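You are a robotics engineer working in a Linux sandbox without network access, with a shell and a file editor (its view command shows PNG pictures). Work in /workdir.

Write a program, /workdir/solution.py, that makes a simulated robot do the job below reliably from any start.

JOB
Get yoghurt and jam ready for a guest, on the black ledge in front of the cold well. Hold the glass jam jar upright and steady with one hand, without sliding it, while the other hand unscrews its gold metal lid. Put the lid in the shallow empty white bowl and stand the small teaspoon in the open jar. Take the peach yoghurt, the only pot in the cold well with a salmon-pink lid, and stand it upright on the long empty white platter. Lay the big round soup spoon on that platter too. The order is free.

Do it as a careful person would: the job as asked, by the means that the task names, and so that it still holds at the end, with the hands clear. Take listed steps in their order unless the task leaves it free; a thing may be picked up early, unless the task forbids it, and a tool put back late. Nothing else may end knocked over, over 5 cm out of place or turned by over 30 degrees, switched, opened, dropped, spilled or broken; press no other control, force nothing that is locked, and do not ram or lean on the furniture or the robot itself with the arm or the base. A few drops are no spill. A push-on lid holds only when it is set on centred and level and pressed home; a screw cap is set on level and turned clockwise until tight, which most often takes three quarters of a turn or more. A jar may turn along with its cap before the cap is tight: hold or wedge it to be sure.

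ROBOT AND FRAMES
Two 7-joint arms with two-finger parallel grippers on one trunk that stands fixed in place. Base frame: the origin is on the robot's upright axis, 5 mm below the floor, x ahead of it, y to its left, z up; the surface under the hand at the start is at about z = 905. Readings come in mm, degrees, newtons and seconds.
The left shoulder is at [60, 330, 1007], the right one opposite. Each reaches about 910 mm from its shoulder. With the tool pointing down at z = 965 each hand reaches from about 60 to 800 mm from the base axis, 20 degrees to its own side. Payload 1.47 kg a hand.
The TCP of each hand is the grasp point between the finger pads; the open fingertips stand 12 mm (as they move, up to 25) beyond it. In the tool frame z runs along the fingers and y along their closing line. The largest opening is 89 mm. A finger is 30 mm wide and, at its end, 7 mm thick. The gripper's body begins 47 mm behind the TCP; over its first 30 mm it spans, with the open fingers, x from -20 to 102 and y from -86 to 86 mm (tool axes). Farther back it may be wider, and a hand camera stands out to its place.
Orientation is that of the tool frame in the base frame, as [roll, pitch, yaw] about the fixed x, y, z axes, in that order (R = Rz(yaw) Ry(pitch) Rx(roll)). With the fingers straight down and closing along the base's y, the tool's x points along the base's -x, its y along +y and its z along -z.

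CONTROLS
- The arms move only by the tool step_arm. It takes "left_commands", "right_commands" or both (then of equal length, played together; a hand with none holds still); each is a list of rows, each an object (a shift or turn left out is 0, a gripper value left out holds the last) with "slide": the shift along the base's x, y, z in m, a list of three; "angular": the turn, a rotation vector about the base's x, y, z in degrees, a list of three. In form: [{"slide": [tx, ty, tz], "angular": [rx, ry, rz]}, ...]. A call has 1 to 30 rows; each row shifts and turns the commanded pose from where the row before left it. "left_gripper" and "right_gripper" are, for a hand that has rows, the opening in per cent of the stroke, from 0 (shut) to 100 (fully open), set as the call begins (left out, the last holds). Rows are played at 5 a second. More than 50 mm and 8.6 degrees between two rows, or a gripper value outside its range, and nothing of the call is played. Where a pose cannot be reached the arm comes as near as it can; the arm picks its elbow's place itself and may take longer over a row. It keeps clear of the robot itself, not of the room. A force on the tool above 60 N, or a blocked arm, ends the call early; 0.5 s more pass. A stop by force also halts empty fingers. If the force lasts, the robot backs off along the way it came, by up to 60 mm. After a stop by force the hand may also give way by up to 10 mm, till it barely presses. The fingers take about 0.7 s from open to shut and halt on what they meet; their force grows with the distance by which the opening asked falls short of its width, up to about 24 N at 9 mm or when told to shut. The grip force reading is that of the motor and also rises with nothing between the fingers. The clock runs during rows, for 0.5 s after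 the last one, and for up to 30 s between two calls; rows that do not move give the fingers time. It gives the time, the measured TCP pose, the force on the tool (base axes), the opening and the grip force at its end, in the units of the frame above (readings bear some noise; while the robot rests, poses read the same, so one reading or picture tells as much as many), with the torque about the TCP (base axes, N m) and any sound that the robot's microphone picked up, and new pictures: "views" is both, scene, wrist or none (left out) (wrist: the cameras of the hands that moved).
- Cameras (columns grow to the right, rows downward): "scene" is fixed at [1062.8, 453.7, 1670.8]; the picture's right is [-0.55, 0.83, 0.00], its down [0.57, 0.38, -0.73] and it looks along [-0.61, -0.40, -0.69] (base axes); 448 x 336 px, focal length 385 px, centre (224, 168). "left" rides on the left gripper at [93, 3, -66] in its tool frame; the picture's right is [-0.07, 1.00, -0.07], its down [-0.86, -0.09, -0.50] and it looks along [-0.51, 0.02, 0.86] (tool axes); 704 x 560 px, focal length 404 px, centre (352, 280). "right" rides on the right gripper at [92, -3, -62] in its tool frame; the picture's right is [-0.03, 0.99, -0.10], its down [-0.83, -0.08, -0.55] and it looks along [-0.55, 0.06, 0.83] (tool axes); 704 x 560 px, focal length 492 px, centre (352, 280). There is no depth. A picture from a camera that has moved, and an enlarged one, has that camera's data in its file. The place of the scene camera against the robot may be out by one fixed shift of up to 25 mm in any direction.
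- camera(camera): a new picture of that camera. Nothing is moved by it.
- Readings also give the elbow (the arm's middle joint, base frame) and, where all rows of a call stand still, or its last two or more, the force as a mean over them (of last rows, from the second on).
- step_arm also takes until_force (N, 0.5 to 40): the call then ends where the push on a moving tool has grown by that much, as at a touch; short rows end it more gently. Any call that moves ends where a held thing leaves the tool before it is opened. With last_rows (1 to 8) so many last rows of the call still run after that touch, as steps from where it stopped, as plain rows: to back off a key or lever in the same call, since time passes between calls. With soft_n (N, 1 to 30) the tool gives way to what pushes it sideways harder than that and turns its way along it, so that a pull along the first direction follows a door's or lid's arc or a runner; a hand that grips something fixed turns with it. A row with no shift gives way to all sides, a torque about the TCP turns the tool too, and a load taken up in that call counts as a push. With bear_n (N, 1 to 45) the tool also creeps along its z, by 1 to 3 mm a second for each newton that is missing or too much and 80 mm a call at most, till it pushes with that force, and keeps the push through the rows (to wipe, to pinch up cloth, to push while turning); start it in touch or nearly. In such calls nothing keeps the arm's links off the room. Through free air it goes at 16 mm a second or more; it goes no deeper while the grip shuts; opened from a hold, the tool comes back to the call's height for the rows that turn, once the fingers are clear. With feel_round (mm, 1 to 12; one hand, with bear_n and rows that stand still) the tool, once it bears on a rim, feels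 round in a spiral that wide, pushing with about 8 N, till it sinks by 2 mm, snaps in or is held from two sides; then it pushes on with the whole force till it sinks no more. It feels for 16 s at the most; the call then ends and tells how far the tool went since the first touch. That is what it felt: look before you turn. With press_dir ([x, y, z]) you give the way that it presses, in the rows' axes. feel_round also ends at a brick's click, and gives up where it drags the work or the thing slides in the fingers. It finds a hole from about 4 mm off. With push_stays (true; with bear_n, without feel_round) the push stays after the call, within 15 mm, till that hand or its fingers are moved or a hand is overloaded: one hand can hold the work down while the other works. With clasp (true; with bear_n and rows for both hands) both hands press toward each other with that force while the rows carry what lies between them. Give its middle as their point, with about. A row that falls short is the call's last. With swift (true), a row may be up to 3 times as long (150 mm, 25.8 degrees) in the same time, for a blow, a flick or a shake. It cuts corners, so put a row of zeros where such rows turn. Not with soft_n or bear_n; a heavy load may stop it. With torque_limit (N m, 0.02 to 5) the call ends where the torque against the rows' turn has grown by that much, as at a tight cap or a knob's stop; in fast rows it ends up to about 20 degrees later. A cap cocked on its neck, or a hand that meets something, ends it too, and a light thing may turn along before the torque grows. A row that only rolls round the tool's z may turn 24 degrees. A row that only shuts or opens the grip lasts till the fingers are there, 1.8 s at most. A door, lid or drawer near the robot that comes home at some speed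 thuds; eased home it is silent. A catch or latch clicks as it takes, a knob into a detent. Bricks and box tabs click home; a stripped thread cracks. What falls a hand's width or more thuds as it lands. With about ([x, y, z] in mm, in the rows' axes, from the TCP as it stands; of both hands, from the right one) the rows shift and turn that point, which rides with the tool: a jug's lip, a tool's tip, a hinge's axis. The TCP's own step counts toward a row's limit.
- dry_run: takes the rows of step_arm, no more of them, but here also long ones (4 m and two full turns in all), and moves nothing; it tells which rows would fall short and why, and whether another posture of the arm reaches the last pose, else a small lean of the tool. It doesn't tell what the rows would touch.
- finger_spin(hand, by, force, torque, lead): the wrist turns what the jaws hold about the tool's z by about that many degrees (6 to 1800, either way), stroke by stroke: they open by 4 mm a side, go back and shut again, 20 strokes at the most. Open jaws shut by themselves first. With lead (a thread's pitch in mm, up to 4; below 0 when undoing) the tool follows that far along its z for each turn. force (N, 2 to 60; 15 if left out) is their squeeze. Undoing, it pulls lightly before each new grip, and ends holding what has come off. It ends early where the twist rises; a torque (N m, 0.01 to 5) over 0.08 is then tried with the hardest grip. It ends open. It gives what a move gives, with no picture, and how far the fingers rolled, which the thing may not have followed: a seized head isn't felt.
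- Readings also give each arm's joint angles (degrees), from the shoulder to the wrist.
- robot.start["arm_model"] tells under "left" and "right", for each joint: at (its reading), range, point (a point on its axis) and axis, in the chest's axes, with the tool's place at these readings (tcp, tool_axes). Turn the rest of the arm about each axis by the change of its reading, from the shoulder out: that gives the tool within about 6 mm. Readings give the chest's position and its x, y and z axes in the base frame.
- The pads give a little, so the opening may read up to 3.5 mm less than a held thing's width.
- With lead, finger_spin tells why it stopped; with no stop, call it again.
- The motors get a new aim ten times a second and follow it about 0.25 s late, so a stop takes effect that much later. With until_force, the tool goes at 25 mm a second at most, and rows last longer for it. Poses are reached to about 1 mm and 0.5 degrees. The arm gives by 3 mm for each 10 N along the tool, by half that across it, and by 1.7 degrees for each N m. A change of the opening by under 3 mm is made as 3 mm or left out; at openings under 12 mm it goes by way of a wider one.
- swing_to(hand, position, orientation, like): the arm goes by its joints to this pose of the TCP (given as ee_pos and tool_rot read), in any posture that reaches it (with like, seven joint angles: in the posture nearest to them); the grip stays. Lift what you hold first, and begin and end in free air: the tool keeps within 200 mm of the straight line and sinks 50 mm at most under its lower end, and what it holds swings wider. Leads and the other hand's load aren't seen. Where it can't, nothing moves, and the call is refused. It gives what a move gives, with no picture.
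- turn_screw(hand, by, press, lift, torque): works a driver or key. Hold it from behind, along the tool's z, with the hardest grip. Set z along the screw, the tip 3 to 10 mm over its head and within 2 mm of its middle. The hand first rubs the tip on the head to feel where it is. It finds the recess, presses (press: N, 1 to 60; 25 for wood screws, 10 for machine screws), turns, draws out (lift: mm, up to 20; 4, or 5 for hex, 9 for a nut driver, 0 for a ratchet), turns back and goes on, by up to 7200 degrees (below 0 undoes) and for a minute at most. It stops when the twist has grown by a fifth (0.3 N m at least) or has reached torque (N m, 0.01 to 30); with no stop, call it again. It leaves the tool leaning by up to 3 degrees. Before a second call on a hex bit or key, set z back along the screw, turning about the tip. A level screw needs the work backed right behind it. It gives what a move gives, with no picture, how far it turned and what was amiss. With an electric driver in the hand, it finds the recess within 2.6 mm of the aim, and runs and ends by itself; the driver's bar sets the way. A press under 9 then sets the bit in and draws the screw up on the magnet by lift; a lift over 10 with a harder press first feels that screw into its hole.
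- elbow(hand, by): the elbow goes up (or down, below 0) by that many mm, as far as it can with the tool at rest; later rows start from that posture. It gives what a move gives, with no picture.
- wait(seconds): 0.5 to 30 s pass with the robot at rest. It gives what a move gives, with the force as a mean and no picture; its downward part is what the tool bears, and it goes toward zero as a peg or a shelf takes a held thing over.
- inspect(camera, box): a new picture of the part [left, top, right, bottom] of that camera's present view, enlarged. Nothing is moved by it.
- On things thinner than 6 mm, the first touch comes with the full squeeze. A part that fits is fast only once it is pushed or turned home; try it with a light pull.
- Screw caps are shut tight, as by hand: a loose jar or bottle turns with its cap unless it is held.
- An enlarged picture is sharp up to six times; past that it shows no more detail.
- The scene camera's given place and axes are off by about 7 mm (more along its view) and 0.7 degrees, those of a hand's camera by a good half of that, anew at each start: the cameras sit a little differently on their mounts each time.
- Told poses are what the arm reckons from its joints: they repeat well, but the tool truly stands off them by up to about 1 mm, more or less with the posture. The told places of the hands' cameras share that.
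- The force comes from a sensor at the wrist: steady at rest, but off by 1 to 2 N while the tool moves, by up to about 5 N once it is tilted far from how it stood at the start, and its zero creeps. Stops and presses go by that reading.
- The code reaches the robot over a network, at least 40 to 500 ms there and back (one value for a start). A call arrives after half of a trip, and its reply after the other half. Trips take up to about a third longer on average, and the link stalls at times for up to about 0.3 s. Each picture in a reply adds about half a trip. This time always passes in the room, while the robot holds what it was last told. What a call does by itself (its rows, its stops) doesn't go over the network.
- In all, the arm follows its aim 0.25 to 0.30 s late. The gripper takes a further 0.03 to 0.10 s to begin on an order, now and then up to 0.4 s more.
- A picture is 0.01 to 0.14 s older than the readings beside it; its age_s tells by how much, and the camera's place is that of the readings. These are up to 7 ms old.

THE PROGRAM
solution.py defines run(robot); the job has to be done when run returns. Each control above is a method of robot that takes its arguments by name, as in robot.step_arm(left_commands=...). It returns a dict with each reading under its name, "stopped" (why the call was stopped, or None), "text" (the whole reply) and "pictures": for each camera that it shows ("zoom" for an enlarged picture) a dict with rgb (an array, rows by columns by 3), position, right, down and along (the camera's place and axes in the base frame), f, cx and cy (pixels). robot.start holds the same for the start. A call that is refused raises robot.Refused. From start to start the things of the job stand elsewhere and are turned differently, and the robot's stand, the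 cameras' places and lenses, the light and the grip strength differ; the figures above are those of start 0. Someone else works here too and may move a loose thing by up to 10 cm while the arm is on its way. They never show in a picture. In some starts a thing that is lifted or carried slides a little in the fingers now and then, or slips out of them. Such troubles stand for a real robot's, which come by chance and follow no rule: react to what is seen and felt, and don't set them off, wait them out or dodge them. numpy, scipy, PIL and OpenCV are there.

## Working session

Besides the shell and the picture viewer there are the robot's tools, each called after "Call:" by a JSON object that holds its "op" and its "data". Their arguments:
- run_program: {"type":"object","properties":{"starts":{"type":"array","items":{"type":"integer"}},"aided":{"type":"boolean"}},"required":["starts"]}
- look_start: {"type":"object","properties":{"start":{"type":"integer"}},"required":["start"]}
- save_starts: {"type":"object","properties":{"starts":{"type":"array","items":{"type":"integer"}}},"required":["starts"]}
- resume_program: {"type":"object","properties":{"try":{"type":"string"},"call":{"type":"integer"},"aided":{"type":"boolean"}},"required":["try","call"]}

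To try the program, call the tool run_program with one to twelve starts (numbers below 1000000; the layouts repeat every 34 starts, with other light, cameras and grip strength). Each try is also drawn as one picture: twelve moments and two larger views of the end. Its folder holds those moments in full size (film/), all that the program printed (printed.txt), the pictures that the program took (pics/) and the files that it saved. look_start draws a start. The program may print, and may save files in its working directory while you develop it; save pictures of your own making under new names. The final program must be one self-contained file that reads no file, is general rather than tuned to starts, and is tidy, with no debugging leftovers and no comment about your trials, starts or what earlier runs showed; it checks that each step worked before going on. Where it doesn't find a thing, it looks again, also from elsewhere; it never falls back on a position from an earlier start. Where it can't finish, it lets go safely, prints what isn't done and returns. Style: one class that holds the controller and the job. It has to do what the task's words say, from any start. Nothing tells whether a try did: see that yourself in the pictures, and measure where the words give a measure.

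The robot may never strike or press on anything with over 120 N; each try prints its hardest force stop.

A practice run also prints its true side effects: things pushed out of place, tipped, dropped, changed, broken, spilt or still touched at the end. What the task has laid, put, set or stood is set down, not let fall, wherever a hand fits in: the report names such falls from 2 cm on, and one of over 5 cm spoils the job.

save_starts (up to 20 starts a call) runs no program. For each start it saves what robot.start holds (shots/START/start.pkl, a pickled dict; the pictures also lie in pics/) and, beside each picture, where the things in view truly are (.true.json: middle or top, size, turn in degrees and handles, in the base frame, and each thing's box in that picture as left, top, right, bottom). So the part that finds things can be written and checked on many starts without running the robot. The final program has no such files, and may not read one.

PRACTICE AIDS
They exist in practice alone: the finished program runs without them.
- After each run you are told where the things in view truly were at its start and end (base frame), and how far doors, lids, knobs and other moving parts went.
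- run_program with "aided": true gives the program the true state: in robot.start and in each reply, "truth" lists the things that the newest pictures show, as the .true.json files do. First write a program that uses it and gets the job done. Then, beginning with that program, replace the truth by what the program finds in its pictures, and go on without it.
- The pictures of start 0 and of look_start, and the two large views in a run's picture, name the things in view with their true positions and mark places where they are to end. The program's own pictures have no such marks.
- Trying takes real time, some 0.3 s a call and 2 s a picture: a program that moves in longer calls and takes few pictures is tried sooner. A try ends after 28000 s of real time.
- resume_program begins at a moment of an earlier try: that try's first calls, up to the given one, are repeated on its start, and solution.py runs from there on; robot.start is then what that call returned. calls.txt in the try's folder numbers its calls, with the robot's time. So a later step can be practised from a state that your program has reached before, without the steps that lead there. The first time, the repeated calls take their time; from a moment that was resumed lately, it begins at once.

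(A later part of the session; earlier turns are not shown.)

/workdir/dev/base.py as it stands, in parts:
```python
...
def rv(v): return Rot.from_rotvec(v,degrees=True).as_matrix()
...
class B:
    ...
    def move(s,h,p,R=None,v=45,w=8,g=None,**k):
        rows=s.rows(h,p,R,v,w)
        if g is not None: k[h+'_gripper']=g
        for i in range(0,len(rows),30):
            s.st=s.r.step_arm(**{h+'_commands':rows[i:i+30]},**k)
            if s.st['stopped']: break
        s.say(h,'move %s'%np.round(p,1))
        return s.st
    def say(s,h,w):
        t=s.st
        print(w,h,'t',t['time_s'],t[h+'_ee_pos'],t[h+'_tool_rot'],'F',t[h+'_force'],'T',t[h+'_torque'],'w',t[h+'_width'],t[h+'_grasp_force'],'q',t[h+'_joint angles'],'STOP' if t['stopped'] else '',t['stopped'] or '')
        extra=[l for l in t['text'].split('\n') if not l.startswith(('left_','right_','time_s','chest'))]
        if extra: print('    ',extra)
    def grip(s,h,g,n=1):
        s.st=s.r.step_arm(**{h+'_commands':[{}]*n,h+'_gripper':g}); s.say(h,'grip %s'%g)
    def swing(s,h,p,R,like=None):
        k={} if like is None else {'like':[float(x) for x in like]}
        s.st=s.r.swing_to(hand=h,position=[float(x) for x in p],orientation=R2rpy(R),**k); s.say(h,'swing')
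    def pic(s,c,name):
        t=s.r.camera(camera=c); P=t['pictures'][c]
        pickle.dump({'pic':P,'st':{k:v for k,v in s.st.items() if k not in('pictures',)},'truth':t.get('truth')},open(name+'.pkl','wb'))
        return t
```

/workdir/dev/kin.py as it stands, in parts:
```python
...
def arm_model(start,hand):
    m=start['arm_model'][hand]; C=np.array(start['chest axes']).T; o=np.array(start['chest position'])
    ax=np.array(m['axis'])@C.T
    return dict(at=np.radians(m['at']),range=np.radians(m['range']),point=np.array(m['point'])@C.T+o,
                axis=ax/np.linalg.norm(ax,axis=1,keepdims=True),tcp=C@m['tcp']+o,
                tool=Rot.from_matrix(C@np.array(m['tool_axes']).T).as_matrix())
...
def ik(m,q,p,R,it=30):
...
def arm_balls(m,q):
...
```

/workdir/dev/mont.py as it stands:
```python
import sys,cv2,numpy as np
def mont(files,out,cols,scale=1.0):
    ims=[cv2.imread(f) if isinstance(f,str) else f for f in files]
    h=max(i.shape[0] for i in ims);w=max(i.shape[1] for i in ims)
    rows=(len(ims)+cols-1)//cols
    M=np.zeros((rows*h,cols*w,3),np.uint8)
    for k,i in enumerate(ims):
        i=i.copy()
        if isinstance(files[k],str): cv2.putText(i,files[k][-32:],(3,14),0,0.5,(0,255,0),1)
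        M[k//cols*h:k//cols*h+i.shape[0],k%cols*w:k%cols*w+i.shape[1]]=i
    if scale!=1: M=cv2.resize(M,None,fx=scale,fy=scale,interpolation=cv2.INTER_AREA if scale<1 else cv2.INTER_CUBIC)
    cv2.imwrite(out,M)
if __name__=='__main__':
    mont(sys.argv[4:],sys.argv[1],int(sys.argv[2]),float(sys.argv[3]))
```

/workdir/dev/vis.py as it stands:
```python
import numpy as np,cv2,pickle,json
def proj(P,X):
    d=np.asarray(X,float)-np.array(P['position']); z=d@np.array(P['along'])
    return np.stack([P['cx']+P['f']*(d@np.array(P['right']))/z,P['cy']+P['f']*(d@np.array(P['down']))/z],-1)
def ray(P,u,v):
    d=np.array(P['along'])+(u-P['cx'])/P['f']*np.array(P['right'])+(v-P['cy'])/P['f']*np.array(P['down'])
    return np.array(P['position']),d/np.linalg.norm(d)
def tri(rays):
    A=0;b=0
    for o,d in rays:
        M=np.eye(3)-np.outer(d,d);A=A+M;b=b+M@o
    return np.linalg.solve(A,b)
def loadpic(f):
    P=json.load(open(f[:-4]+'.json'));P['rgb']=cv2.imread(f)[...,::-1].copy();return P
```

View /tmp/m1.png

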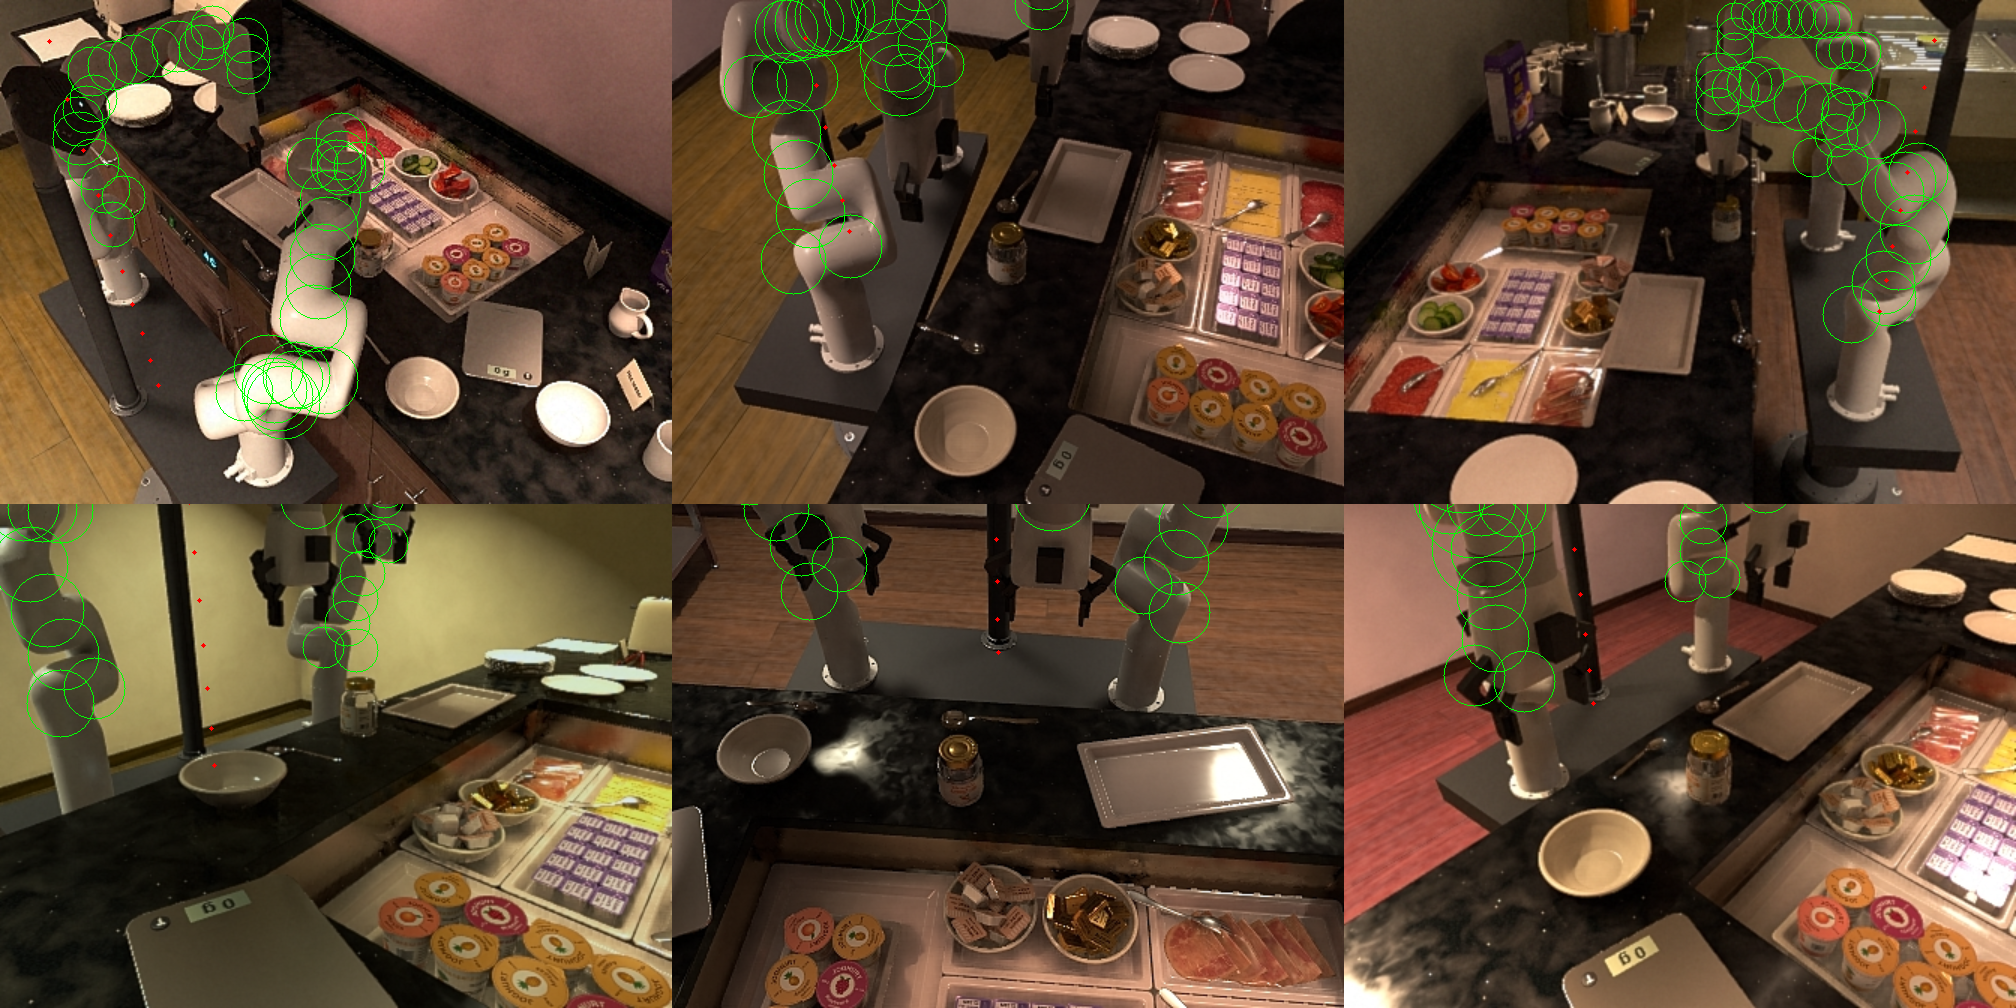

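```bash
cd /workdir && cat > /tmp/a.py <<'E'
import sys;sys.path.insert(0,'dev')
from vis import *;from base import *;from kin import *
np.set_printoptions(suppress=True,precision=0,linewidth=200)
st=pickle.load(open('shots/0/start.pkl','rb'))
m=arm_model(st,'left')
rng=np.random.default_rng(0)
for jar in ([551,44],[330,90],[371,214],[275,-170],[488,-280]):
  for hd in (0,-30,-60,-90,-120):
    R=rv([0,0,hd])@rv([0,-80,0])@np.diag([1.,-1,-1])
    q0=rng.uniform(*m['range'].T,(300,7))*.8
    q,ok=ik(m,q0,np.array([*jar,955.]),R,50)
    q=q[ok]
    if not len(q): print(jar,hd,'none');continue
    c,r=arm_balls(m,q)
    cl=np.where(c[...,0]+r>260,c[...,2]-r-905,999)[:,:-3].min(1)
    mg=np.degrees(np.minimum(q-m['range'][:,0],m['range'][:,1]-q).min(1))
    d=np.degrees(np.linalg.norm((q-m['at'])[:,:6],axis=1))
    sc=np.minimum(cl,70)+np.minimum(mg,25)*2-d*.1
    k=sc.argmax()
    print(jar,hd,len(q),np.degrees(q[k]),'clear %.0f margin %.0f'%(cl[k],mg[k]),fk(m,q[k])[2][0,[3,5]].ravel())
E
python3 /tmp/a.py
```

```text
[551, 44] 0 170 [  39.    8.    5.  136. -125.   56.  150.] clear 92 margin 25 [ 128.  269. 1290.  319.   83. 1062.]
[551, 44] -30 140 [ 123.  -41.  -94.  140. -173.   45.  135.] clear 73 margin 2 [ 211.  464. 1226.  375.  208. 1051.]
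[551, 44] -60 167 [  63.   11.  -47.  136.  127.   61. -146.] clear 88 margin 29 [ 135.  268. 1288.  398.  224. 1060.]
[551, 44] -90 167 [  42.   28.  -40.  117.   99.   92. -137.] clear 76 margin 38 [ 210.  241. 1248.  499.  277. 1053.]
[551, 44] -120 100 [  20.   45.  -22.   82.   78.  113. -133.] clear 71 margin 42 [ 294.  264. 1179.  620.  274. 1049.]
[330, 90] 0 144 [147.  39. -56. 156. 101. -49.  -5.] clear 999 margin 25 [ -90.  183. 1217.   74.   83.  923.]
[330, 90] -30 61 [   9.  -60.   62.  173. -162.   21. -144.] clear 999 margin 8 [-186.  323. 1174.  106.  167. 1058.]
[330, 90] -60 78 [ 77. -62. -64. 170. 146.  15. 156.] clear 100 margin 11 [  48.  582. 1166.  241.  306. 1066.]
[330, 90] -90 180 [  36.  -18.  -33.  162.   82.   71. -145.] clear 87 margin 19 [  37.  381. 1300.  287.  322. 1059.]
[330, 90] -120 155 [  44.    9.  -42.  137.   65.  102. -150.] clear 93 margin 25 [ 146.  296. 1290.  413.  310. 1063.]
[371, 214] 0 68 [ -12.  -76.   77.  169. -158.    1. -128.] clear 999 margin 12 [-206.  222. 1087.  136.  154. 1044.]
[371, 214] -30 16 [  46.  -86. -103.  177. -170.   14.   69.] clear 999 margin 4 [-109.  575. 1017.  192.  399.  971.]
[371, 214] -60 184 [ 69. -93. -80. 155. 141. -23. 136.] clear 75 margin 23 [   2.  622.  999.  300.  443. 1052.]
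[371, 214] -90 146 [  55.  -13.  -77.  150.   59.   83. -144.] clear 85 margin 31 [  70.  406. 1295.  326.  446. 1058.]
[371, 214] -120 136 [ 104.  -34. -113.  127.   32.   90. -133.] clear 71 margin 42 [ 149.  493. 1240.  440.  444. 1049.]
[275, -170] 0 175 [109.  24. -18. 115. -77.  78. 137.] clear 999 margin 38 [  23.  169. 1255.   42. -118. 1052.]
[275, -170] -30 158 [ 110.    7.  -26.  137. -113.   59.  148.] clear 999 margin 27 [  53.  243. 1292.   94.  -19. 1061.]
[275, -170] -60 135 [113.  32. -44. 149.   9. -69.  20.] clear 999 margin 26 [  21.  143. 1236.  170.   64.  928.]
[275, -170] -90 172 [ 137.   11.  -82.  144.  137.   59. -148.] clear 111 margin 27 [  51.  250. 1294.  235.   62. 1061.]
[275, -170] -120 173 [  71.   17.  -29.  127.   98.   81. -140.] clear 80 margin 35 [ 127.  217. 1274.  350.   56. 1056.]
[488, -280] 0 124 [ 71.  48.  -0.  76. -92.  68. 123.] clear 55 margin 52 [ 143.   92. 1166.  252. -216. 1038.]
[488, -280] -30 171 [  73.   35.  -15.   95. -126.   36.  148.] clear 90 margin 27 [ 134.  133. 1218.  307. -129. 1061.]
[488, -280] -60 143 [  96.   45.  -51.   99.  164.   36. -135.] clear 73 margin 11 [  75.   97. 1192.  325. -104. 1051.]
[488, -280] -90 174 [  49.   37.   -5.   93.  116.   52. -134.] clear 71 margin 41 [ 206.  169. 1210.  433.  -46. 1050.]
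[488, -280] -120 99 [  40.   57.   -6.   61.   89.   82. -117.] clear 47 margin 58 [ 272.  157. 1123.  548.  -41. 1032.]
```

```bash
cd /workdir && cat dev/base.py dev/kin.py > solution.py; cat >> solution.py <<'E'
def find(t,n): return [x for x in t['truth'] if x['name']==n and 'centre' in x][0]
def up(hd,lean): return rv([0,0,hd])@rv([0,-lean,0])@np.diag([1.,-1,-1])
def run(robot):
    b=B(robot)
    jar=find(robot.start,'apricot jam jar'); z0=jar['foot_top_z'][0]; c=np.array([*jar['centre'][:2],z0])
    mL=arm_model(robot.start,'left');mR=arm_model(robot.start,'right')
    hd=-60;e=np.array([np.cos(np.radians(hd)),np.sin(np.radians(hd)),0]);K=np.array([0,0,1.])
    R=up(hd,80);p=c+50*K-6*e
    q,ok=ik(mL,np.radians([63,11,-47,136,127,61,-146]),p-70*e+120*K,R)
    print('want',np.degrees(q).round(1),ok)
    b.swing('left',p-70*e+120*K,R,np.degrees(q[0]))
    b.move('left',p-70*e+12*K,R,v=25)
    b.pic('left','side')
    b.move('left',p,R,v=12)
    b.move('left',p,R)
    b.grip('left',0)
    b.pic('left','held')
    R2=up(hd,0)
    q,ok=ik(mR,np.radians([45,10,-10,80,0,90,97]),c+170*K,R2)
    print('want',np.degrees(q).round(1),ok)
    b.swing('right',c+170*K,R2,np.degrees(q[0]))
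    b.pic('right','above')
    print(robot.dry_run(right_commands=[{'slide':[0,0,-.004]}]*25)['text'])
    b.move('right',c+114*K,R2,v=10)
    b.pic('right','on');b.pic('left','on_l')
    print(robot.dry_run(right_commands=[{'angular':[0,0,5]}]*30)['text'])
    print(robot.dry_run(right_commands=[{'angular':[0,0,-5]}]*30)['text'])
    print(robot.dry_run(right_commands=[{'slide':list(-e*.002)}]*30)['text'])
    t=b.pic('scene','sc')
    robot.inspect(camera='scene',box=[120,90,300,240])
    print(find(t,'apricot jam jar'),find(t,'lid'))
E
```

```text
(no output)
```

Call:
{"op": "run_program", "data": {"starts": [0], "aided": true}}

```text
start 0: the program ran to its end; ended at 22 s after 18 calls; force stops 0; side effects: jam is still touched; picture: runs/004_start0/film.png
truly, at the start (base frame, mm): apricot jam jar middle [551.0, 44.0, 956.0], turned 161.0 degrees; lid middle [551.0, 44.0, 1004.0], turned 161.0 degrees; spare bowl top [476.0, -377.0, 911.0], turned 2.0 degrees; teaspoon middle [482.0, -205.0, 912.0], turned -68.0 degrees; jam top [551.0, 44.0, 909.0], turned 161.0 degrees; peach yoghurt pot middle [748.0, -274.0, 808.0], turned -23.0 degrees; spare platter middle [499.0, 369.0, 915.0], turned -19.0 degrees; soup spoon middle [417.0, 173.0, 914.0], turned -179.0 degrees; fridge switch middle [324.0, -56.0, 798.0], turned to 10.0 degrees (shut -10.0, open 10.0); spare bowl middle [476.0, -377.0, 930.0], turned 2.0 degrees; fridge thermostat middle [310.0, -140.0, 795.0], turned to -25.0 degrees (shut -75.0, open 75.0); foil lid middle [657.0, -25.0, 832.0], its own corners [[628.0, -27.0, 834.0], [664.0, -54.0, 841.0], [686.0, -23.0, 831.0], [651.0, 2.0, 824.0]], 100% lying open
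truly, at the end (base frame, mm): apricot jam jar middle [551.0, 44.0, 957.0], turned 161.0 degrees; lid middle [551.0, 44.0, 1005.0], turned 161.0 degrees; spare bowl top [476.0, -377.0, 911.0], turned 2.0 degrees; teaspoon middle [482.0, -205.0, 912.0], turned -68.0 degrees; peach yoghurt pot middle [748.0, -274.0, 808.0], turned -23.0 degrees; spare platter middle [499.0, 369.0, 915.0], turned -19.0 degrees; soup spoon middle [417.0, 173.0, 914.0], turned -179.0 degrees; foil lid middle [657.0, -25.0, 832.0], its own corners [[628.0, -27.0, 834.0], [664.0, -54.0, 841.0], [686.0, -23.0, 831.0], [651.0, 2.0, 824.0]], 100% lying open; foil lid middle [681.0, 16.0, 836.0], its own corners [[656.0, 17.0, 821.0], [670.0, -1.0, 861.0], [705.0, 15.0, 851.0], [690.0, 31.0, 814.0]], 65% lying open; foil lid middle [682.0, 46.0, 830.0], its own corners [[663.0, 66.0, 824.0], [665.0, 21.0, 821.0], [701.0, 25.0, 837.0], [697.0, 68.0, 839.0]], 100% lying open; cream cheese portion middle [685.0, 46.0, 823.0], turned -85.0 degrees; foil lid middle [683.0, 6.0, 816.0], its own corners [[654.0, 3.0, 816.0], [690.0, -19.0, 833.0], [711.0, 9.0, 817.0], [676.0, 30.0, 801.0]], 100% lying open; foil lid middle [666.0, 1.0, 801.0], its own corners [[672.0, 29.0, 797.0], [645.0, 4.0, 823.0], [660.0, -27.0, 804.0], [686.0, -2.0, 780.0]], 90% lying open; cream cheese portion middle [661.0, 2.0, 795.0], turned -136.0 degrees; cream cheese portion middle [693.0, -30.0, 833.0], turned 52.0 degrees; butter portion middle [704.0, 101.0, 819.0], turned -9.0 degrees
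truly, parts that move: fridge switch turns from -10 (shut) to 10 (open) degrees: 10 at the start, 10 to 10 on the way, 10 at the end; fridge thermostat turns from -75 (shut) to 75 (open) degrees: -25 at the start, -25 to -25 on the way, -25 at the end
want [[  64.1  -26.1  -47.3  141.7  100.8   33.7 -133.4]] [ True]
swing left t 3.4 [512.7, 109.8, 1074.8] [179.3, -79.8, -59.3] F [1.4, -0.3, 0.0] T [0.01, 0.04, -0.15] w 88.8 0.0 q [59.4, -24.2, -43.6, 141.8, 101.3, 36.0, -132.4]  
move [513.  109.8 967. ] left t 5.2 [514.1, 110.4, 966.5] [180.0, -80.3, -60.0] F [1.1, -0.3, 0.0] T [0.0, 0.02, -0.12] w 88.8 0.0 q [62.7, -4.1, -54.9, 145.9, 115.1, 57.9, -148.7]  
     ["left joints allow a turn about the tool's z of: [20.0, -330.0]"]
move [548.   49.2 955. ] left t 7.8 [547.1, 48.4, 955.1] [180.0, -79.8, -60.2] F [1.0, -0.5, 0.1] T [0.02, 0.02, -0.09] w 88.8 0.0 q [64.9, 10.1, -49.6, 137.3, 126.2, 61.2, -146.0]  
     ["left joints allow a turn about the tool's z of: [30.0, -320.0]"]
move [548.   49.2 955. ] left t 8.9 [548.4, 48.9, 955.9] [-179.7, -80.2, -60.1] F [0.9, -0.4, 0.7] T [0.07, 0.05, -0.09] w 88.8 0.0 q [64.8, 10.2, -49.6, 137.4, 126.8, 61.5, -146.3]  
     ["left joints allow a turn about the tool's z of: [30.0, -320.0]"]
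grip 0 left t 10.8 [548.4, 49.5, 955.7] [-179.7, -80.2, -60.1] F [0.4, -0.4, 0.3] T [0.08, 0.02, -0.05] w 69.9 23.7 q [64.8, 10.1, -49.6, 137.4, 126.8, 61.5, -146.3]  
     ["left joints allow a turn about the tool's z of: [30.0, -320.0]"]
want [[42.7 33.4 -9.7 53.4  5.3 93.6 94.9]] [ True]
swing right t 16.8 [551.5, 43.9, 1074.7] [179.9, -0.2, -60.1] F [-0.3, 0.0, -0.1] T [0.0, -0.04, 0.0] w 88.8 0.0 q [43.0, 33.8, -10.4, 52.7, 5.6, 94.0, 94.8]  
every row is in reach
move [ 551.   44. 1019.] right t 19.4 [550.4, 43.5, 1019.5] [-179.7, 0.3, -60.0] F [-0.2, 0.1, 0.0] T [-0.01, -0.03, -0.01] w 88.8 0.2 q [44.1, 29.6, -10.3, 68.7, 5.4, 81.8, 94.4]  
     ["right joints allow a turn about the tool's z of: [90.0, -280.0]"]
every row is in reach
right hand would fall short: row 23, 24, 25, 26, 27, 28, 29, 30 (row 23: joint 7 at its end (1 is at the shoulder); short by 1.0 mm and 5.0 degrees; another posture of the arm reaches the last pose)
every row is in reach
{'name': 'apricot jam jar', 'centre': [551.0, 44.0, 957.0], 'size': [72.0, 72.0, 103.0], 'yaw': 161.0, 'tilt': 0, 'foot_top_z': [905.0, 1008.0]} {'name': 'lid', 'centre': [551.0, 44.0, 1005.0], 'size': [61.0, 61.0, 14.0], 'yaw': 161.0, 'tilt': 0, 'foot_top_z': [997.0, 1012.0]}
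```

```bash
cd /workdir && d=$(ls -d runs/* | tail -1); cut -c1-400 $d/printed.txt; ls $d/pics/*.png; python3 dev/mont.py /tmp/m1.png 3 .8 $(ls $d/pics/*.png | grep -v -e 000_ -e scene)
```

```text
want [[  64.1  -26.1  -47.3  141.7  100.8   33.7 -133.4]] [ True]
swing left t 3.4 [512.7, 109.8, 1074.8] [179.3, -79.8, -59.3] F [1.4, -0.3, 0.0] T [0.01, 0.04, -0.15] w 88.8 0.0 q [59.4, -24.2, -43.6, 141.8, 101.3, 36.0, -132.4]  
move [513.  109.8 967. ] left t 5.2 [514.1, 110.4, 966.5] [180.0, -80.3, -60.0] F [1.1, -0.3, 0.0] T [0.0, 0.02, -0.12] w 88.8 0.0 q [62.7, -4.1, -54.9, 145.9, 115.1, 57.9, -148.7]  
     ["left joints allow a turn about the tool's z of: [20.0, -330.0]"]
move [548.   49.2 955. ] left t 7.8 [547.1, 48.4, 955.1] [180.0, -79.8, -60.2] F [1.0, -0.5, 0.1] T [0.02, 0.02, -0.09] w 88.8 0.0 q [64.9, 10.1, -49.6, 137.3, 126.2, 61.2, -146.0]  
     ["left joints allow a turn about the tool's z of: [30.0, -320.0]"]
move [548.   49.2 955. ] left t 8.9 [548.4, 48.9, 955.9] [-179.7, -80.2, -60.1] F [0.9, -0.4, 0.7] T [0.07, 0.05, -0.09] w 88.8 0.0 q [64.8, 10.2, -49.6, 137.4, 126.8, 61.5, -146.3]  
     ["left joints allow a turn about the tool's z of: [30.0, -320.0]"]
grip 0 left t 10.8 [548.4, 49.5, 955.7] [-179.7, -80.2, -60.1] F [0.4, -0.4, 0.3] T [0.08, 0.02, -0.05] w 69.9 23.7 q [64.8, 10.1, -49.6, 137.4, 126.8, 61.5, -146.3]  
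     ["left joints allow a turn about the tool's z of: [30.0, -320.0]"]
want [[42.7 33.4 -9.7 53.4  5.3 93.6 94.9]] [ True]
swing right t 16.8 [551.5, 43.9, 1074.7] [179.9, -0.2, -60.1] F [-0.3, 0.0, -0.1] T [0.0, -0.04, 0.0] w 88.8 0.0 q [43.0, 33.8, -10.4, 52.7, 5.6, 94.0, 94.8]  
every row is in reach
move [ 551.   44. 1019.] right t 19.4 [550.4, 43.5, 1019.5] [-179.7, 0.3, -60.0] F [-0.2, 0.1, 0.0] T [-0.01, -0.03, -0.01] w 88.8 0.2 q [44.1, 29.6, -10.3, 68.7, 5.4, 81.8, 94.4]  
     ["right joints allow a turn about the tool's z of: [90.0, -280.0]"]
every row is in reach
right hand would fall short: row 23, 24, 25, 26, 27, 28, 29, 30 (row 23: joint 7 at its end (1 is at the shoulder); short by 1.0 mm and 5.0 degrees; another posture of the arm reaches the last pose)
every row is in reach
{'name': 'apricot jam jar', 'centre': [551.0, 44.0, 957.0], 'size': [72.0, 72.0, 103.0], 'yaw': 161.0, 'tilt': 0, 'foot_top_z': [905.0, 1008.0]} {'name': 'lid', 'centre': [551.0, 44.0, 1005.0], 'size': [61.0, 61.0, 14.0], 'yaw': 161.0, 'tilt': 0, 'foot_top_z': [997.0, 1012.0]}
runs/004_start0/pics/000_left.png
runs/004_start0/pics/000_right.png
runs/004_start0/pics/000_scene.png
runs/004_start0/pics/004_left.png
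runs/004_start0/pics/009_left.png
runs/004_start0/pics/012_right.png
runs/004_start0/pics/015_right.png
runs/004_start0/pics/016_left.png
runs/004_start0/pics/020_scene.png
runs/004_start0/pics/021_zoom.png
```

View /tmp/m1.png

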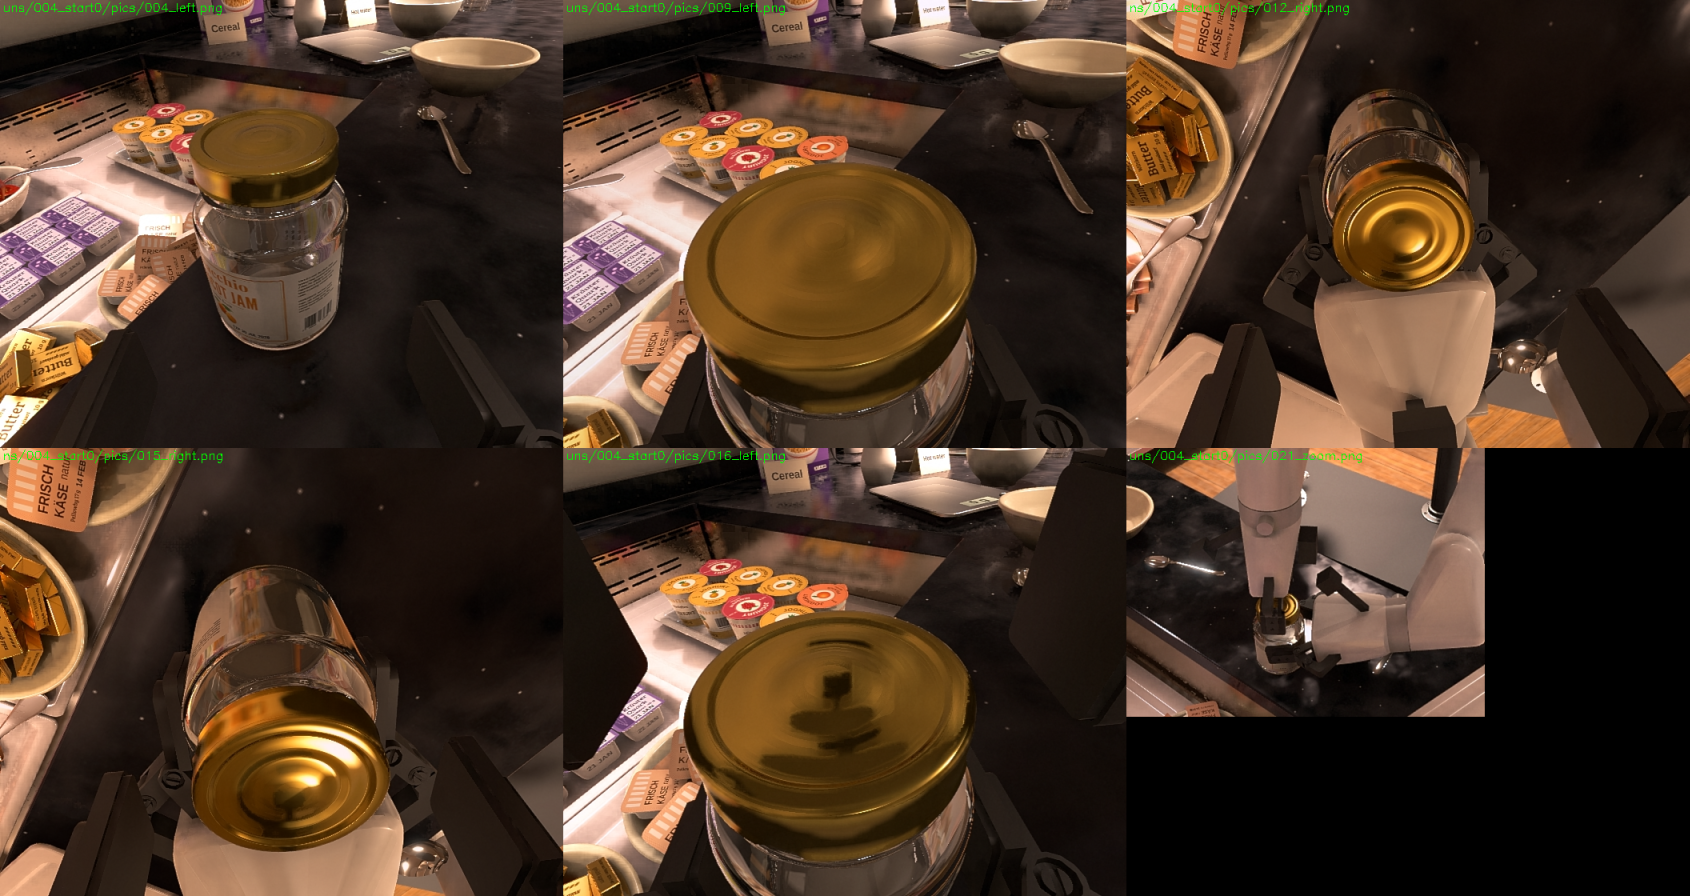

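```bash
cd /workdir && cat >> dev/base.py <<'E'
import builtins
def print(*a,**k):
    with open('log.txt','a') as f: builtins.print(*a,**k,file=f)
def find(t,n): return ([x for x in t['truth'] if x['name']==n and 'centre' in x] or [None])[0]
def brief(t,*names):
    for n in names:
        x=find(t,n)
        if x: print('   TRUE',n,x['centre'],x['yaw'],x['tilt'],x['foot_top_z'])
def up(hd,lean): return rv([0,0,hd])@rv([0,-lean,0])@np.diag([1.,-1,-1])
K=np.array([0,0,1.])
def hv(a): return np.array([np.cos(np.radians(a)),np.sin(np.radians(a)),0])
E
sed -i "s/l.startswith(('left_','right_','time_s','chest'))/l.startswith(('left_','right_','time_s','chest','left joints','right joints'))/" dev/base.py
cat dev/base.py dev/kin.py > solution.py; cat >> solution.py <<'E'
def run(robot):
    b=B(robot)
    def step(rows,w,**k):
        b.st=robot.step_arm(right_commands=rows,**k); t=b.st
        print(w,t['time_s'],t['right_ee_pos'],t['right_tool_rot'][2],t['right_force'],t['right_torque'],t['right_width'],'L',t['left_force'],t['left_torque'],t['left_width'],t['stopped'],[l for l in t['text'].split('\n') if not l.startswith(('left_','right_','time_s','chest','left joints','right joints'))])
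        if w in('turn2','pull'): brief(t,'apricot jam jar','lid')
    step([{'angular':[0,0,-10]}]*4,'back')
    for k in range(10):
        step([{}],'shut',right_gripper=0)
        step([{'angular':[0,0,2]}]*4,'turn1')
        step([{'angular':[0,0,8],'slide':[0,0,.00008]}]*9,'turn2')
        step([{'slide':[0,0,.001]}]*3+[{}]*2,'pull')
        if b.st['right_force'][2]>-2:
            step([{'slide':[0,0,.001]}]*4+[{}]*2,'pull')
            if b.st['right_force'][2]>-2: break
            step([{'slide':[0,0,-.002]}]*2,'down')
        step([{'slide':[0,0,-.0015]}]*2,'down')
        step([{}],'open',right_gripper=85)
        step([{'angular':[0,0,-20]}]*4,'back')
    step([{'slide':[0,0,.004]}]*10,'pull',until_force=8)
    b.pic('left','l');b.pic('right','r')
E
```

```text
(no output)
```

Call:
{"op": "resume_program", "data": {"try": "runs/004_start0", "call": 18, "aided": true}}

```text
start 0: the program ran to its end; ended at 73 s after 30 calls; force stops 0; side effects: jam is still touched; jam/cap is still touched; picture: runs/005_start0/film.png
truly, at the start (base frame, mm): apricot jam jar middle [551.0, 44.0, 956.0], turned 161.0 degrees; lid middle [551.0, 44.0, 1004.0], turned 161.0 degrees; spare bowl top [476.0, -377.0, 911.0], turned 2.0 degrees; teaspoon middle [482.0, -205.0, 912.0], turned -68.0 degrees; jam top [551.0, 44.0, 909.0], turned 161.0 degrees; peach yoghurt pot middle [748.0, -274.0, 808.0], turned -23.0 degrees; spare platter middle [499.0, 369.0, 915.0], turned -19.0 degrees; soup spoon middle [417.0, 173.0, 914.0], turned -179.0 degrees; fridge switch middle [324.0, -56.0, 798.0], turned to 10.0 degrees (shut -10.0, open 10.0); spare bowl middle [476.0, -377.0, 930.0], turned 2.0 degrees; fridge thermostat middle [310.0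, -140.0, 795.0], turned to -25.0 degrees (shut -75.0, open 75.0); foil lid middle [657.0, -25.0, 832.0], its own corners [[628.0, -27.0, 834.0], [664.0, -54.0, 841.0], [686.0, -23.0, 831.0], [651.0, 2.0, 824.0]], 100% lying open
truly, at the end (base frame, mm): apricot jam jar middle [550.0, 44.0, 957.0], turned 161.0 degrees; lid middle [550.0, 44.0, 1055.0], turned 121.0 degrees; spare bowl top [476.0, -377.0, 911.0], turned 2.0 degrees; teaspoon middle [482.0, -205.0, 912.0], turned -68.0 degrees; peach yoghurt pot middle [748.0, -274.0, 808.0], turned -23.0 degrees; spare platter middle [499.0, 369.0, 915.0], turned -19.0 degrees; soup spoon middle [417.0, 173.0, 914.0], turned -179.0 degrees; foil lid middle [657.0, -25.0, 832.0], its own corners [[628.0, -27.0, 834.0], [664.0, -54.0, 841.0], [686.0, -23.0, 831.0], [651.0, 2.0, 824.0]], 100% lying open; foil lid middle [681.0, 16.0, 836.0], its own corners [[656.0, 17.0, 821.0], [670.0, -1.0, 861.0], [705.0, 15.0, 851.0], [690.0, 31.0, 814.0]], 65% lying open; foil lid middle [682.0, 46.0, 830.0], its own corners [[663.0, 66.0, 824.0], [665.0, 21.0, 821.0], [701.0, 25.0, 837.0], [697.0, 68.0, 839.0]], 100% lying open; cream cheese portion middle [685.0, 46.0, 823.0], turned -85.0 degrees; foil lid middle [683.0, 6.0, 816.0], its own corners [[654.0, 3.0, 816.0], [690.0, -19.0, 833.0], [711.0, 9.0, 817.0], [676.0, 30.0, 801.0]], 100% lying open; cream cheese portion middle [693.0, -30.0, 833.0], turned 52.0 degrees; butter portion middle [704.0, 101.0, 819.0], turned -9.0 degrees; foil lid middle [718.0, -2.0, 831.0], its own corners [[724.0, 26.0, 829.0], [701.0, -4.0, 805.0], [712.0, -30.0, 832.0], [734.0, 0.0, 855.0]], 71% lying open; cream cheese portion middle [701.0, 41.0, 801.0], turned -83.0 degrees
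truly, parts that move: fridge switch turns from -10 (shut) to 10 (open) degrees: 10 at the start, 10 to 10 on the way, 10 at the end; fridge thermostat turns from -75 (shut) to 75 (open) degrees: -25 at the start, -25 to -25 on the way, -25 at the end
```

```bash
cd /workdir && d=$(ls -d runs/* | tail -1); cut -c1-300 $d/log.txt; python3 dev/mont.py /tmp/m1.png 3 .8 $(ls $d/pics/*.png | tail -2)
```

```text
back 23.6 [550.0, 44.1, 1019.6] -100.2 [-0.3, 0.2, 0.0] [-0.04, -0.04, 0.0] 88.8 L [0.3, 0.1, 1.0] [0.0, 0.04, -0.07] 69.9 None []
shut 25.5 [550.8, 43.8, 1020.2] -100.1 [0.3, 0.0, 2.5] [-0.05, -0.02, 0.02] 60.5 L [0.9, 0.4, 0.2] [0.07, 0.1, -0.12] 69.9 None []
turn1 27.0 [550.7, 43.7, 1020.3] -92.1 [0.4, -0.4, 2.2] [-0.04, -0.01, -0.16] 60.5 L [0.1, -0.5, 0.9] [0.05, 0.04, 0.07] 69.9 None []
turn2 29.6 [550.4, 43.5, 1021.0] -20.1 [0.3, 0.0, 3.1] [-0.1, 0.07, -0.02] 60.5 L [0.4, -0.3, 0.5] [0.12, -0.04, -0.07] 69.9 None []
   TRUE apricot jam jar [550.0, 44.0, 957.0] 161.0 0 [905.0, 1008.0]
   TRUE lid [550.0, 44.0, 1005.0] -119.0 0 [998.0, 1012.0]
pull 31.4 [550.6, 43.2, 1021.4] -20.1 [1.0, 0.3, -3.8] [-0.02, -0.01, 0.0] 60.5 L [0.3, -0.2, 1.5] [-0.01, 0.0, -0.13] 69.9 None []
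   TRUE apricot jam jar [550.0, 44.0, 957.0] 161.0 0 [905.0, 1009.0]
   TRUE lid [550.0, 44.0, 1006.0] -119.0 0 [999.0, 1013.0]
down 32.6 [550.5, 44.3, 1020.9] -20.1 [0.0, -0.1, -0.1] [-0.03, 0.0, 0.0] 60.5 L [1.0, 0.5, 0.9] [0.0, 0.03, -0.13] 69.9 None []
open 33.8 [550.6, 43.9, 1019.8] -20.1 [0.1, 0.3, -0.3] [-0.04, 0.0, 0.0] 75.6 L [0.8, -0.2, 0.3] [-0.11, -0.05, -0.16] 69.9 None []
back 35.4 [550.3, 44.1, 1020.0] -100.2 [0.1, 0.3, -0.1] [-0.04, 0.01, 0.0] 75.6 L [0.9, 0.0, -0.1] [-0.04, 0.03, -0.13] 69.9 None []
shut 37.5 [550.9, 43.9, 1020.7] -100.0 [0.4, 0.3, 1.9] [-0.02, -0.01, 0.01] 60.9 L [0.6, -0.3, -0.2] [-0.08, 0.02, -0.13] 69.9 None []
turn1 39.1 [550.9, 43.6, 1020.7] -91.8 [-0.1, 0.4, 2.7] [0.0, -0.06, -0.02] 60.9 L [0.3, -0.8, -0.5] [-0.18, 0.03, -0.08] 69.9 None []
turn2 41.7 [550.3, 43.7, 1021.5] -19.9 [-0.1, -0.2, 0.4] [-0.02, -0.01, 0.0] 60.9 L [0.8, -0.1, -0.4] [-0.02, 0.01, -0.1] 69.9 None []
   TRUE apricot jam jar [550.0, 44.0, 957.0] 161.0 0 [905.0, 1008.0]
   TRUE lid [550.0, 44.0, 1006.0] -39.0 0 [999.0, 1013.0]
pull 43.5 [550.2, 43.7, 1022.1] -20.0 [0.2, 0.0, -3.9] [-0.02, -0.03, 0.02] 60.9 L [1.0, 0.0, 1.4] [-0.08, -0.01, -0.17] 69.9 None []
   TRUE apricot jam jar [551.0, 44.0, 957.0] 161.0 0 [906.0, 1009.0]
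   TRUE lid [551.0, 44.0, 1007.0] -39.0 0 [1000.0, 1014.0]
down 44.7 [550.4, 43.9, 1021.6] -20.0 [-0.8, -0.3, -0.3] [-0.05, 0.02, 0.02] 60.9 L [1.4, 0.3, 0.9] [0.05, 0.06, -0.11] 69.9 None []
open 45.9 [550.4, 43.7, 1020.4] -20.0 [0.0, 0.0, -0.3] [-0.01, -0.01, 0.0] 76.0 L [0.8, -0.6, 0.9] [-0.02, 0.0, -0.12] 69.9 None []
back 47.7 [550.3, 43.9, 1021.2] -99.9 [-0.2, 0.2, -0.2] [-0.02, -0.04, 0.0] 76.0 L [1.2, -0.4, -0.1] [0.0, 0.02, -0.1] 69.9 None []
shut 49.4 [550.6, 44.0, 1021.6] -99.8 [-0.3, 0.2, 2.4] [-0.04, -0.04, 0.0] 61.1 L [0.5, 0.0, -0.1] [0.0, 0.1, -0.11] 69.9 None []
turn1 51.0 [550.5, 44.1, 1021.7] -92.0 [0.7, -0.3, 2.3] [-0.07, 0.01, -0.02] 61.1 L [-0.4, -0.7, 0.4] [0.01, -0.01, -0.05] 69.9 None []
turn2 53.6 [550.5, 44.0, 1022.5] -19.7 [-0.4, -0.4, 0.8] [-0.04, -0.05, -0.01] 61.1 L [0.7, 0.6, -0.2] [-0.04, 0.02, -0.09] 69.9 None []
   TRUE apricot jam jar [550.0, 44.0, 957.0] 161.0 0 [905.0, 1008.0]
   TRUE lid [550.0, 44.0, 1007.0] 41.0 0 [1000.0, 1014.0]
pull 55.4 [550.5, 43.6, 1023.1] -19.8 [0.3, 0.2, -3.7] [-0.03, -0.07, 0.01] 61.1 L [0.4, -0.3, 1.4] [-0.06, -0.02, -0.11] 69.9 None []
   TRUE apricot jam jar [551.0, 44.0, 957.0] 161.0 0 [906.0, 1009.0]
   TRUE lid [550.0, 44.0, 1008.0] 41.0 0 [1001.0, 1015.0]
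down 56.5 [550.6, 44.0, 1022.6] -19.8 [-0.2, 0.3, -0.2] [-0.05, -0.03, 0.01] 61.1 L [0.7, 0.0, 1.2] [0.01, -0.03, -0.07] 69.9 None []
open 57.7 [550.4, 43.9, 1021.4] -19.8 [-0.3, 0.3, -0.1] [-0.05, -0.05, 0.0] 75.2 L [0.9, 0.6, -0.3] [-0.07, 0.02, -0.12] 69.9 None []
back 59.3 [550.4, 43.9, 1021.6] -99.9 [0.0, -0.1, -0.4] [0.03, -0.02, 0.0] 75.2 L [1.1, -0.6, 0.0] [0.01, 0.04, -0.1] 69.9 None []
shut 61.0 [550.7, 43.8, 1022.3] -99.8 [0.6, -0.1, -0.2] [-0.01, -0.05, 0.01] 61.1 L [0.2, -0.3, 0.3] [-0.04, 0.0, -0.15] 69.9 None []
turn1 62.6 [550.7, 43.8, 1022.4] -92.1 [0.2, 0.0, -0.2] [-0.02, -0.04, -0.02] 61.1 L [0.4, -0.2, 0.0] [-0.06, 0.0, -0.11] 69.9 None []
turn2 65.2 [550.4, 43.9, 1022.8] -19.8 [-0.1, 0.0, -0.2] [-0.02, -0.03, -0.01] 61.1 L [1.1, 0.1, -0.4] [-0.07, -0.01, -0.1] 69.9 None []
   TRUE apricot jam jar [550.0, 44.0, 957.0] 161.0 0 [905.0, 1008.0]
   TRUE lid [551.0, 44.0, 1008.0] 121.0 0 [1001.0, 1015.0]
pull 67.0 [550.5, 44.0, 1026.1] -19.9 [-0.2, 0.2, -0.3] [-0.03, -0.02, 0.0] 61.1 L [1.0, -0.1, -0.2] [0.0, 0.0, -0.12] 69.9 None []
   TRUE apricot jam jar [550.0, 44.0, 957.0] 161.0 0 [905.0, 1008.0]
   TRUE lid [550.0, 44.0, 1011.0] 121.0 0 [1004.0, 1018.0]
pull 69.0 [550.3, 43.9, 1029.4] -19.9 [0.0, 0.3, 0.1] [-0.04, 0.0, -0.01] 61.1 L [0.9, 0.2, -0.3] [-0.05, 0.04, -0.13] 69.9 None []
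   TRUE apricot jam jar [550.0, 44.0, 957.0] 161.0 0 [905.0, 1008.0]
   TRUE lid [550.0, 44.0, 1015.0] 121.0 0 [1008.0, 1022.0]
pull 71.8 [550.2, 43.7, 1069.4] -19.9 [-0.2, 0.1, -0.5] [-0.02, -0.02, 0.0] 61.1 L [1.1, -0.5, -0.3] [-0.06, -0.01, -0.09] 69.9 None []
   TRUE apricot jam jar [550.0, 44.0, 957.0] 161.0 0 [905.0, 1008.0]
   TRUE lid [550.0, 44.0, 1055.0] 121.0 0 [1048.0, 1062.0]
```

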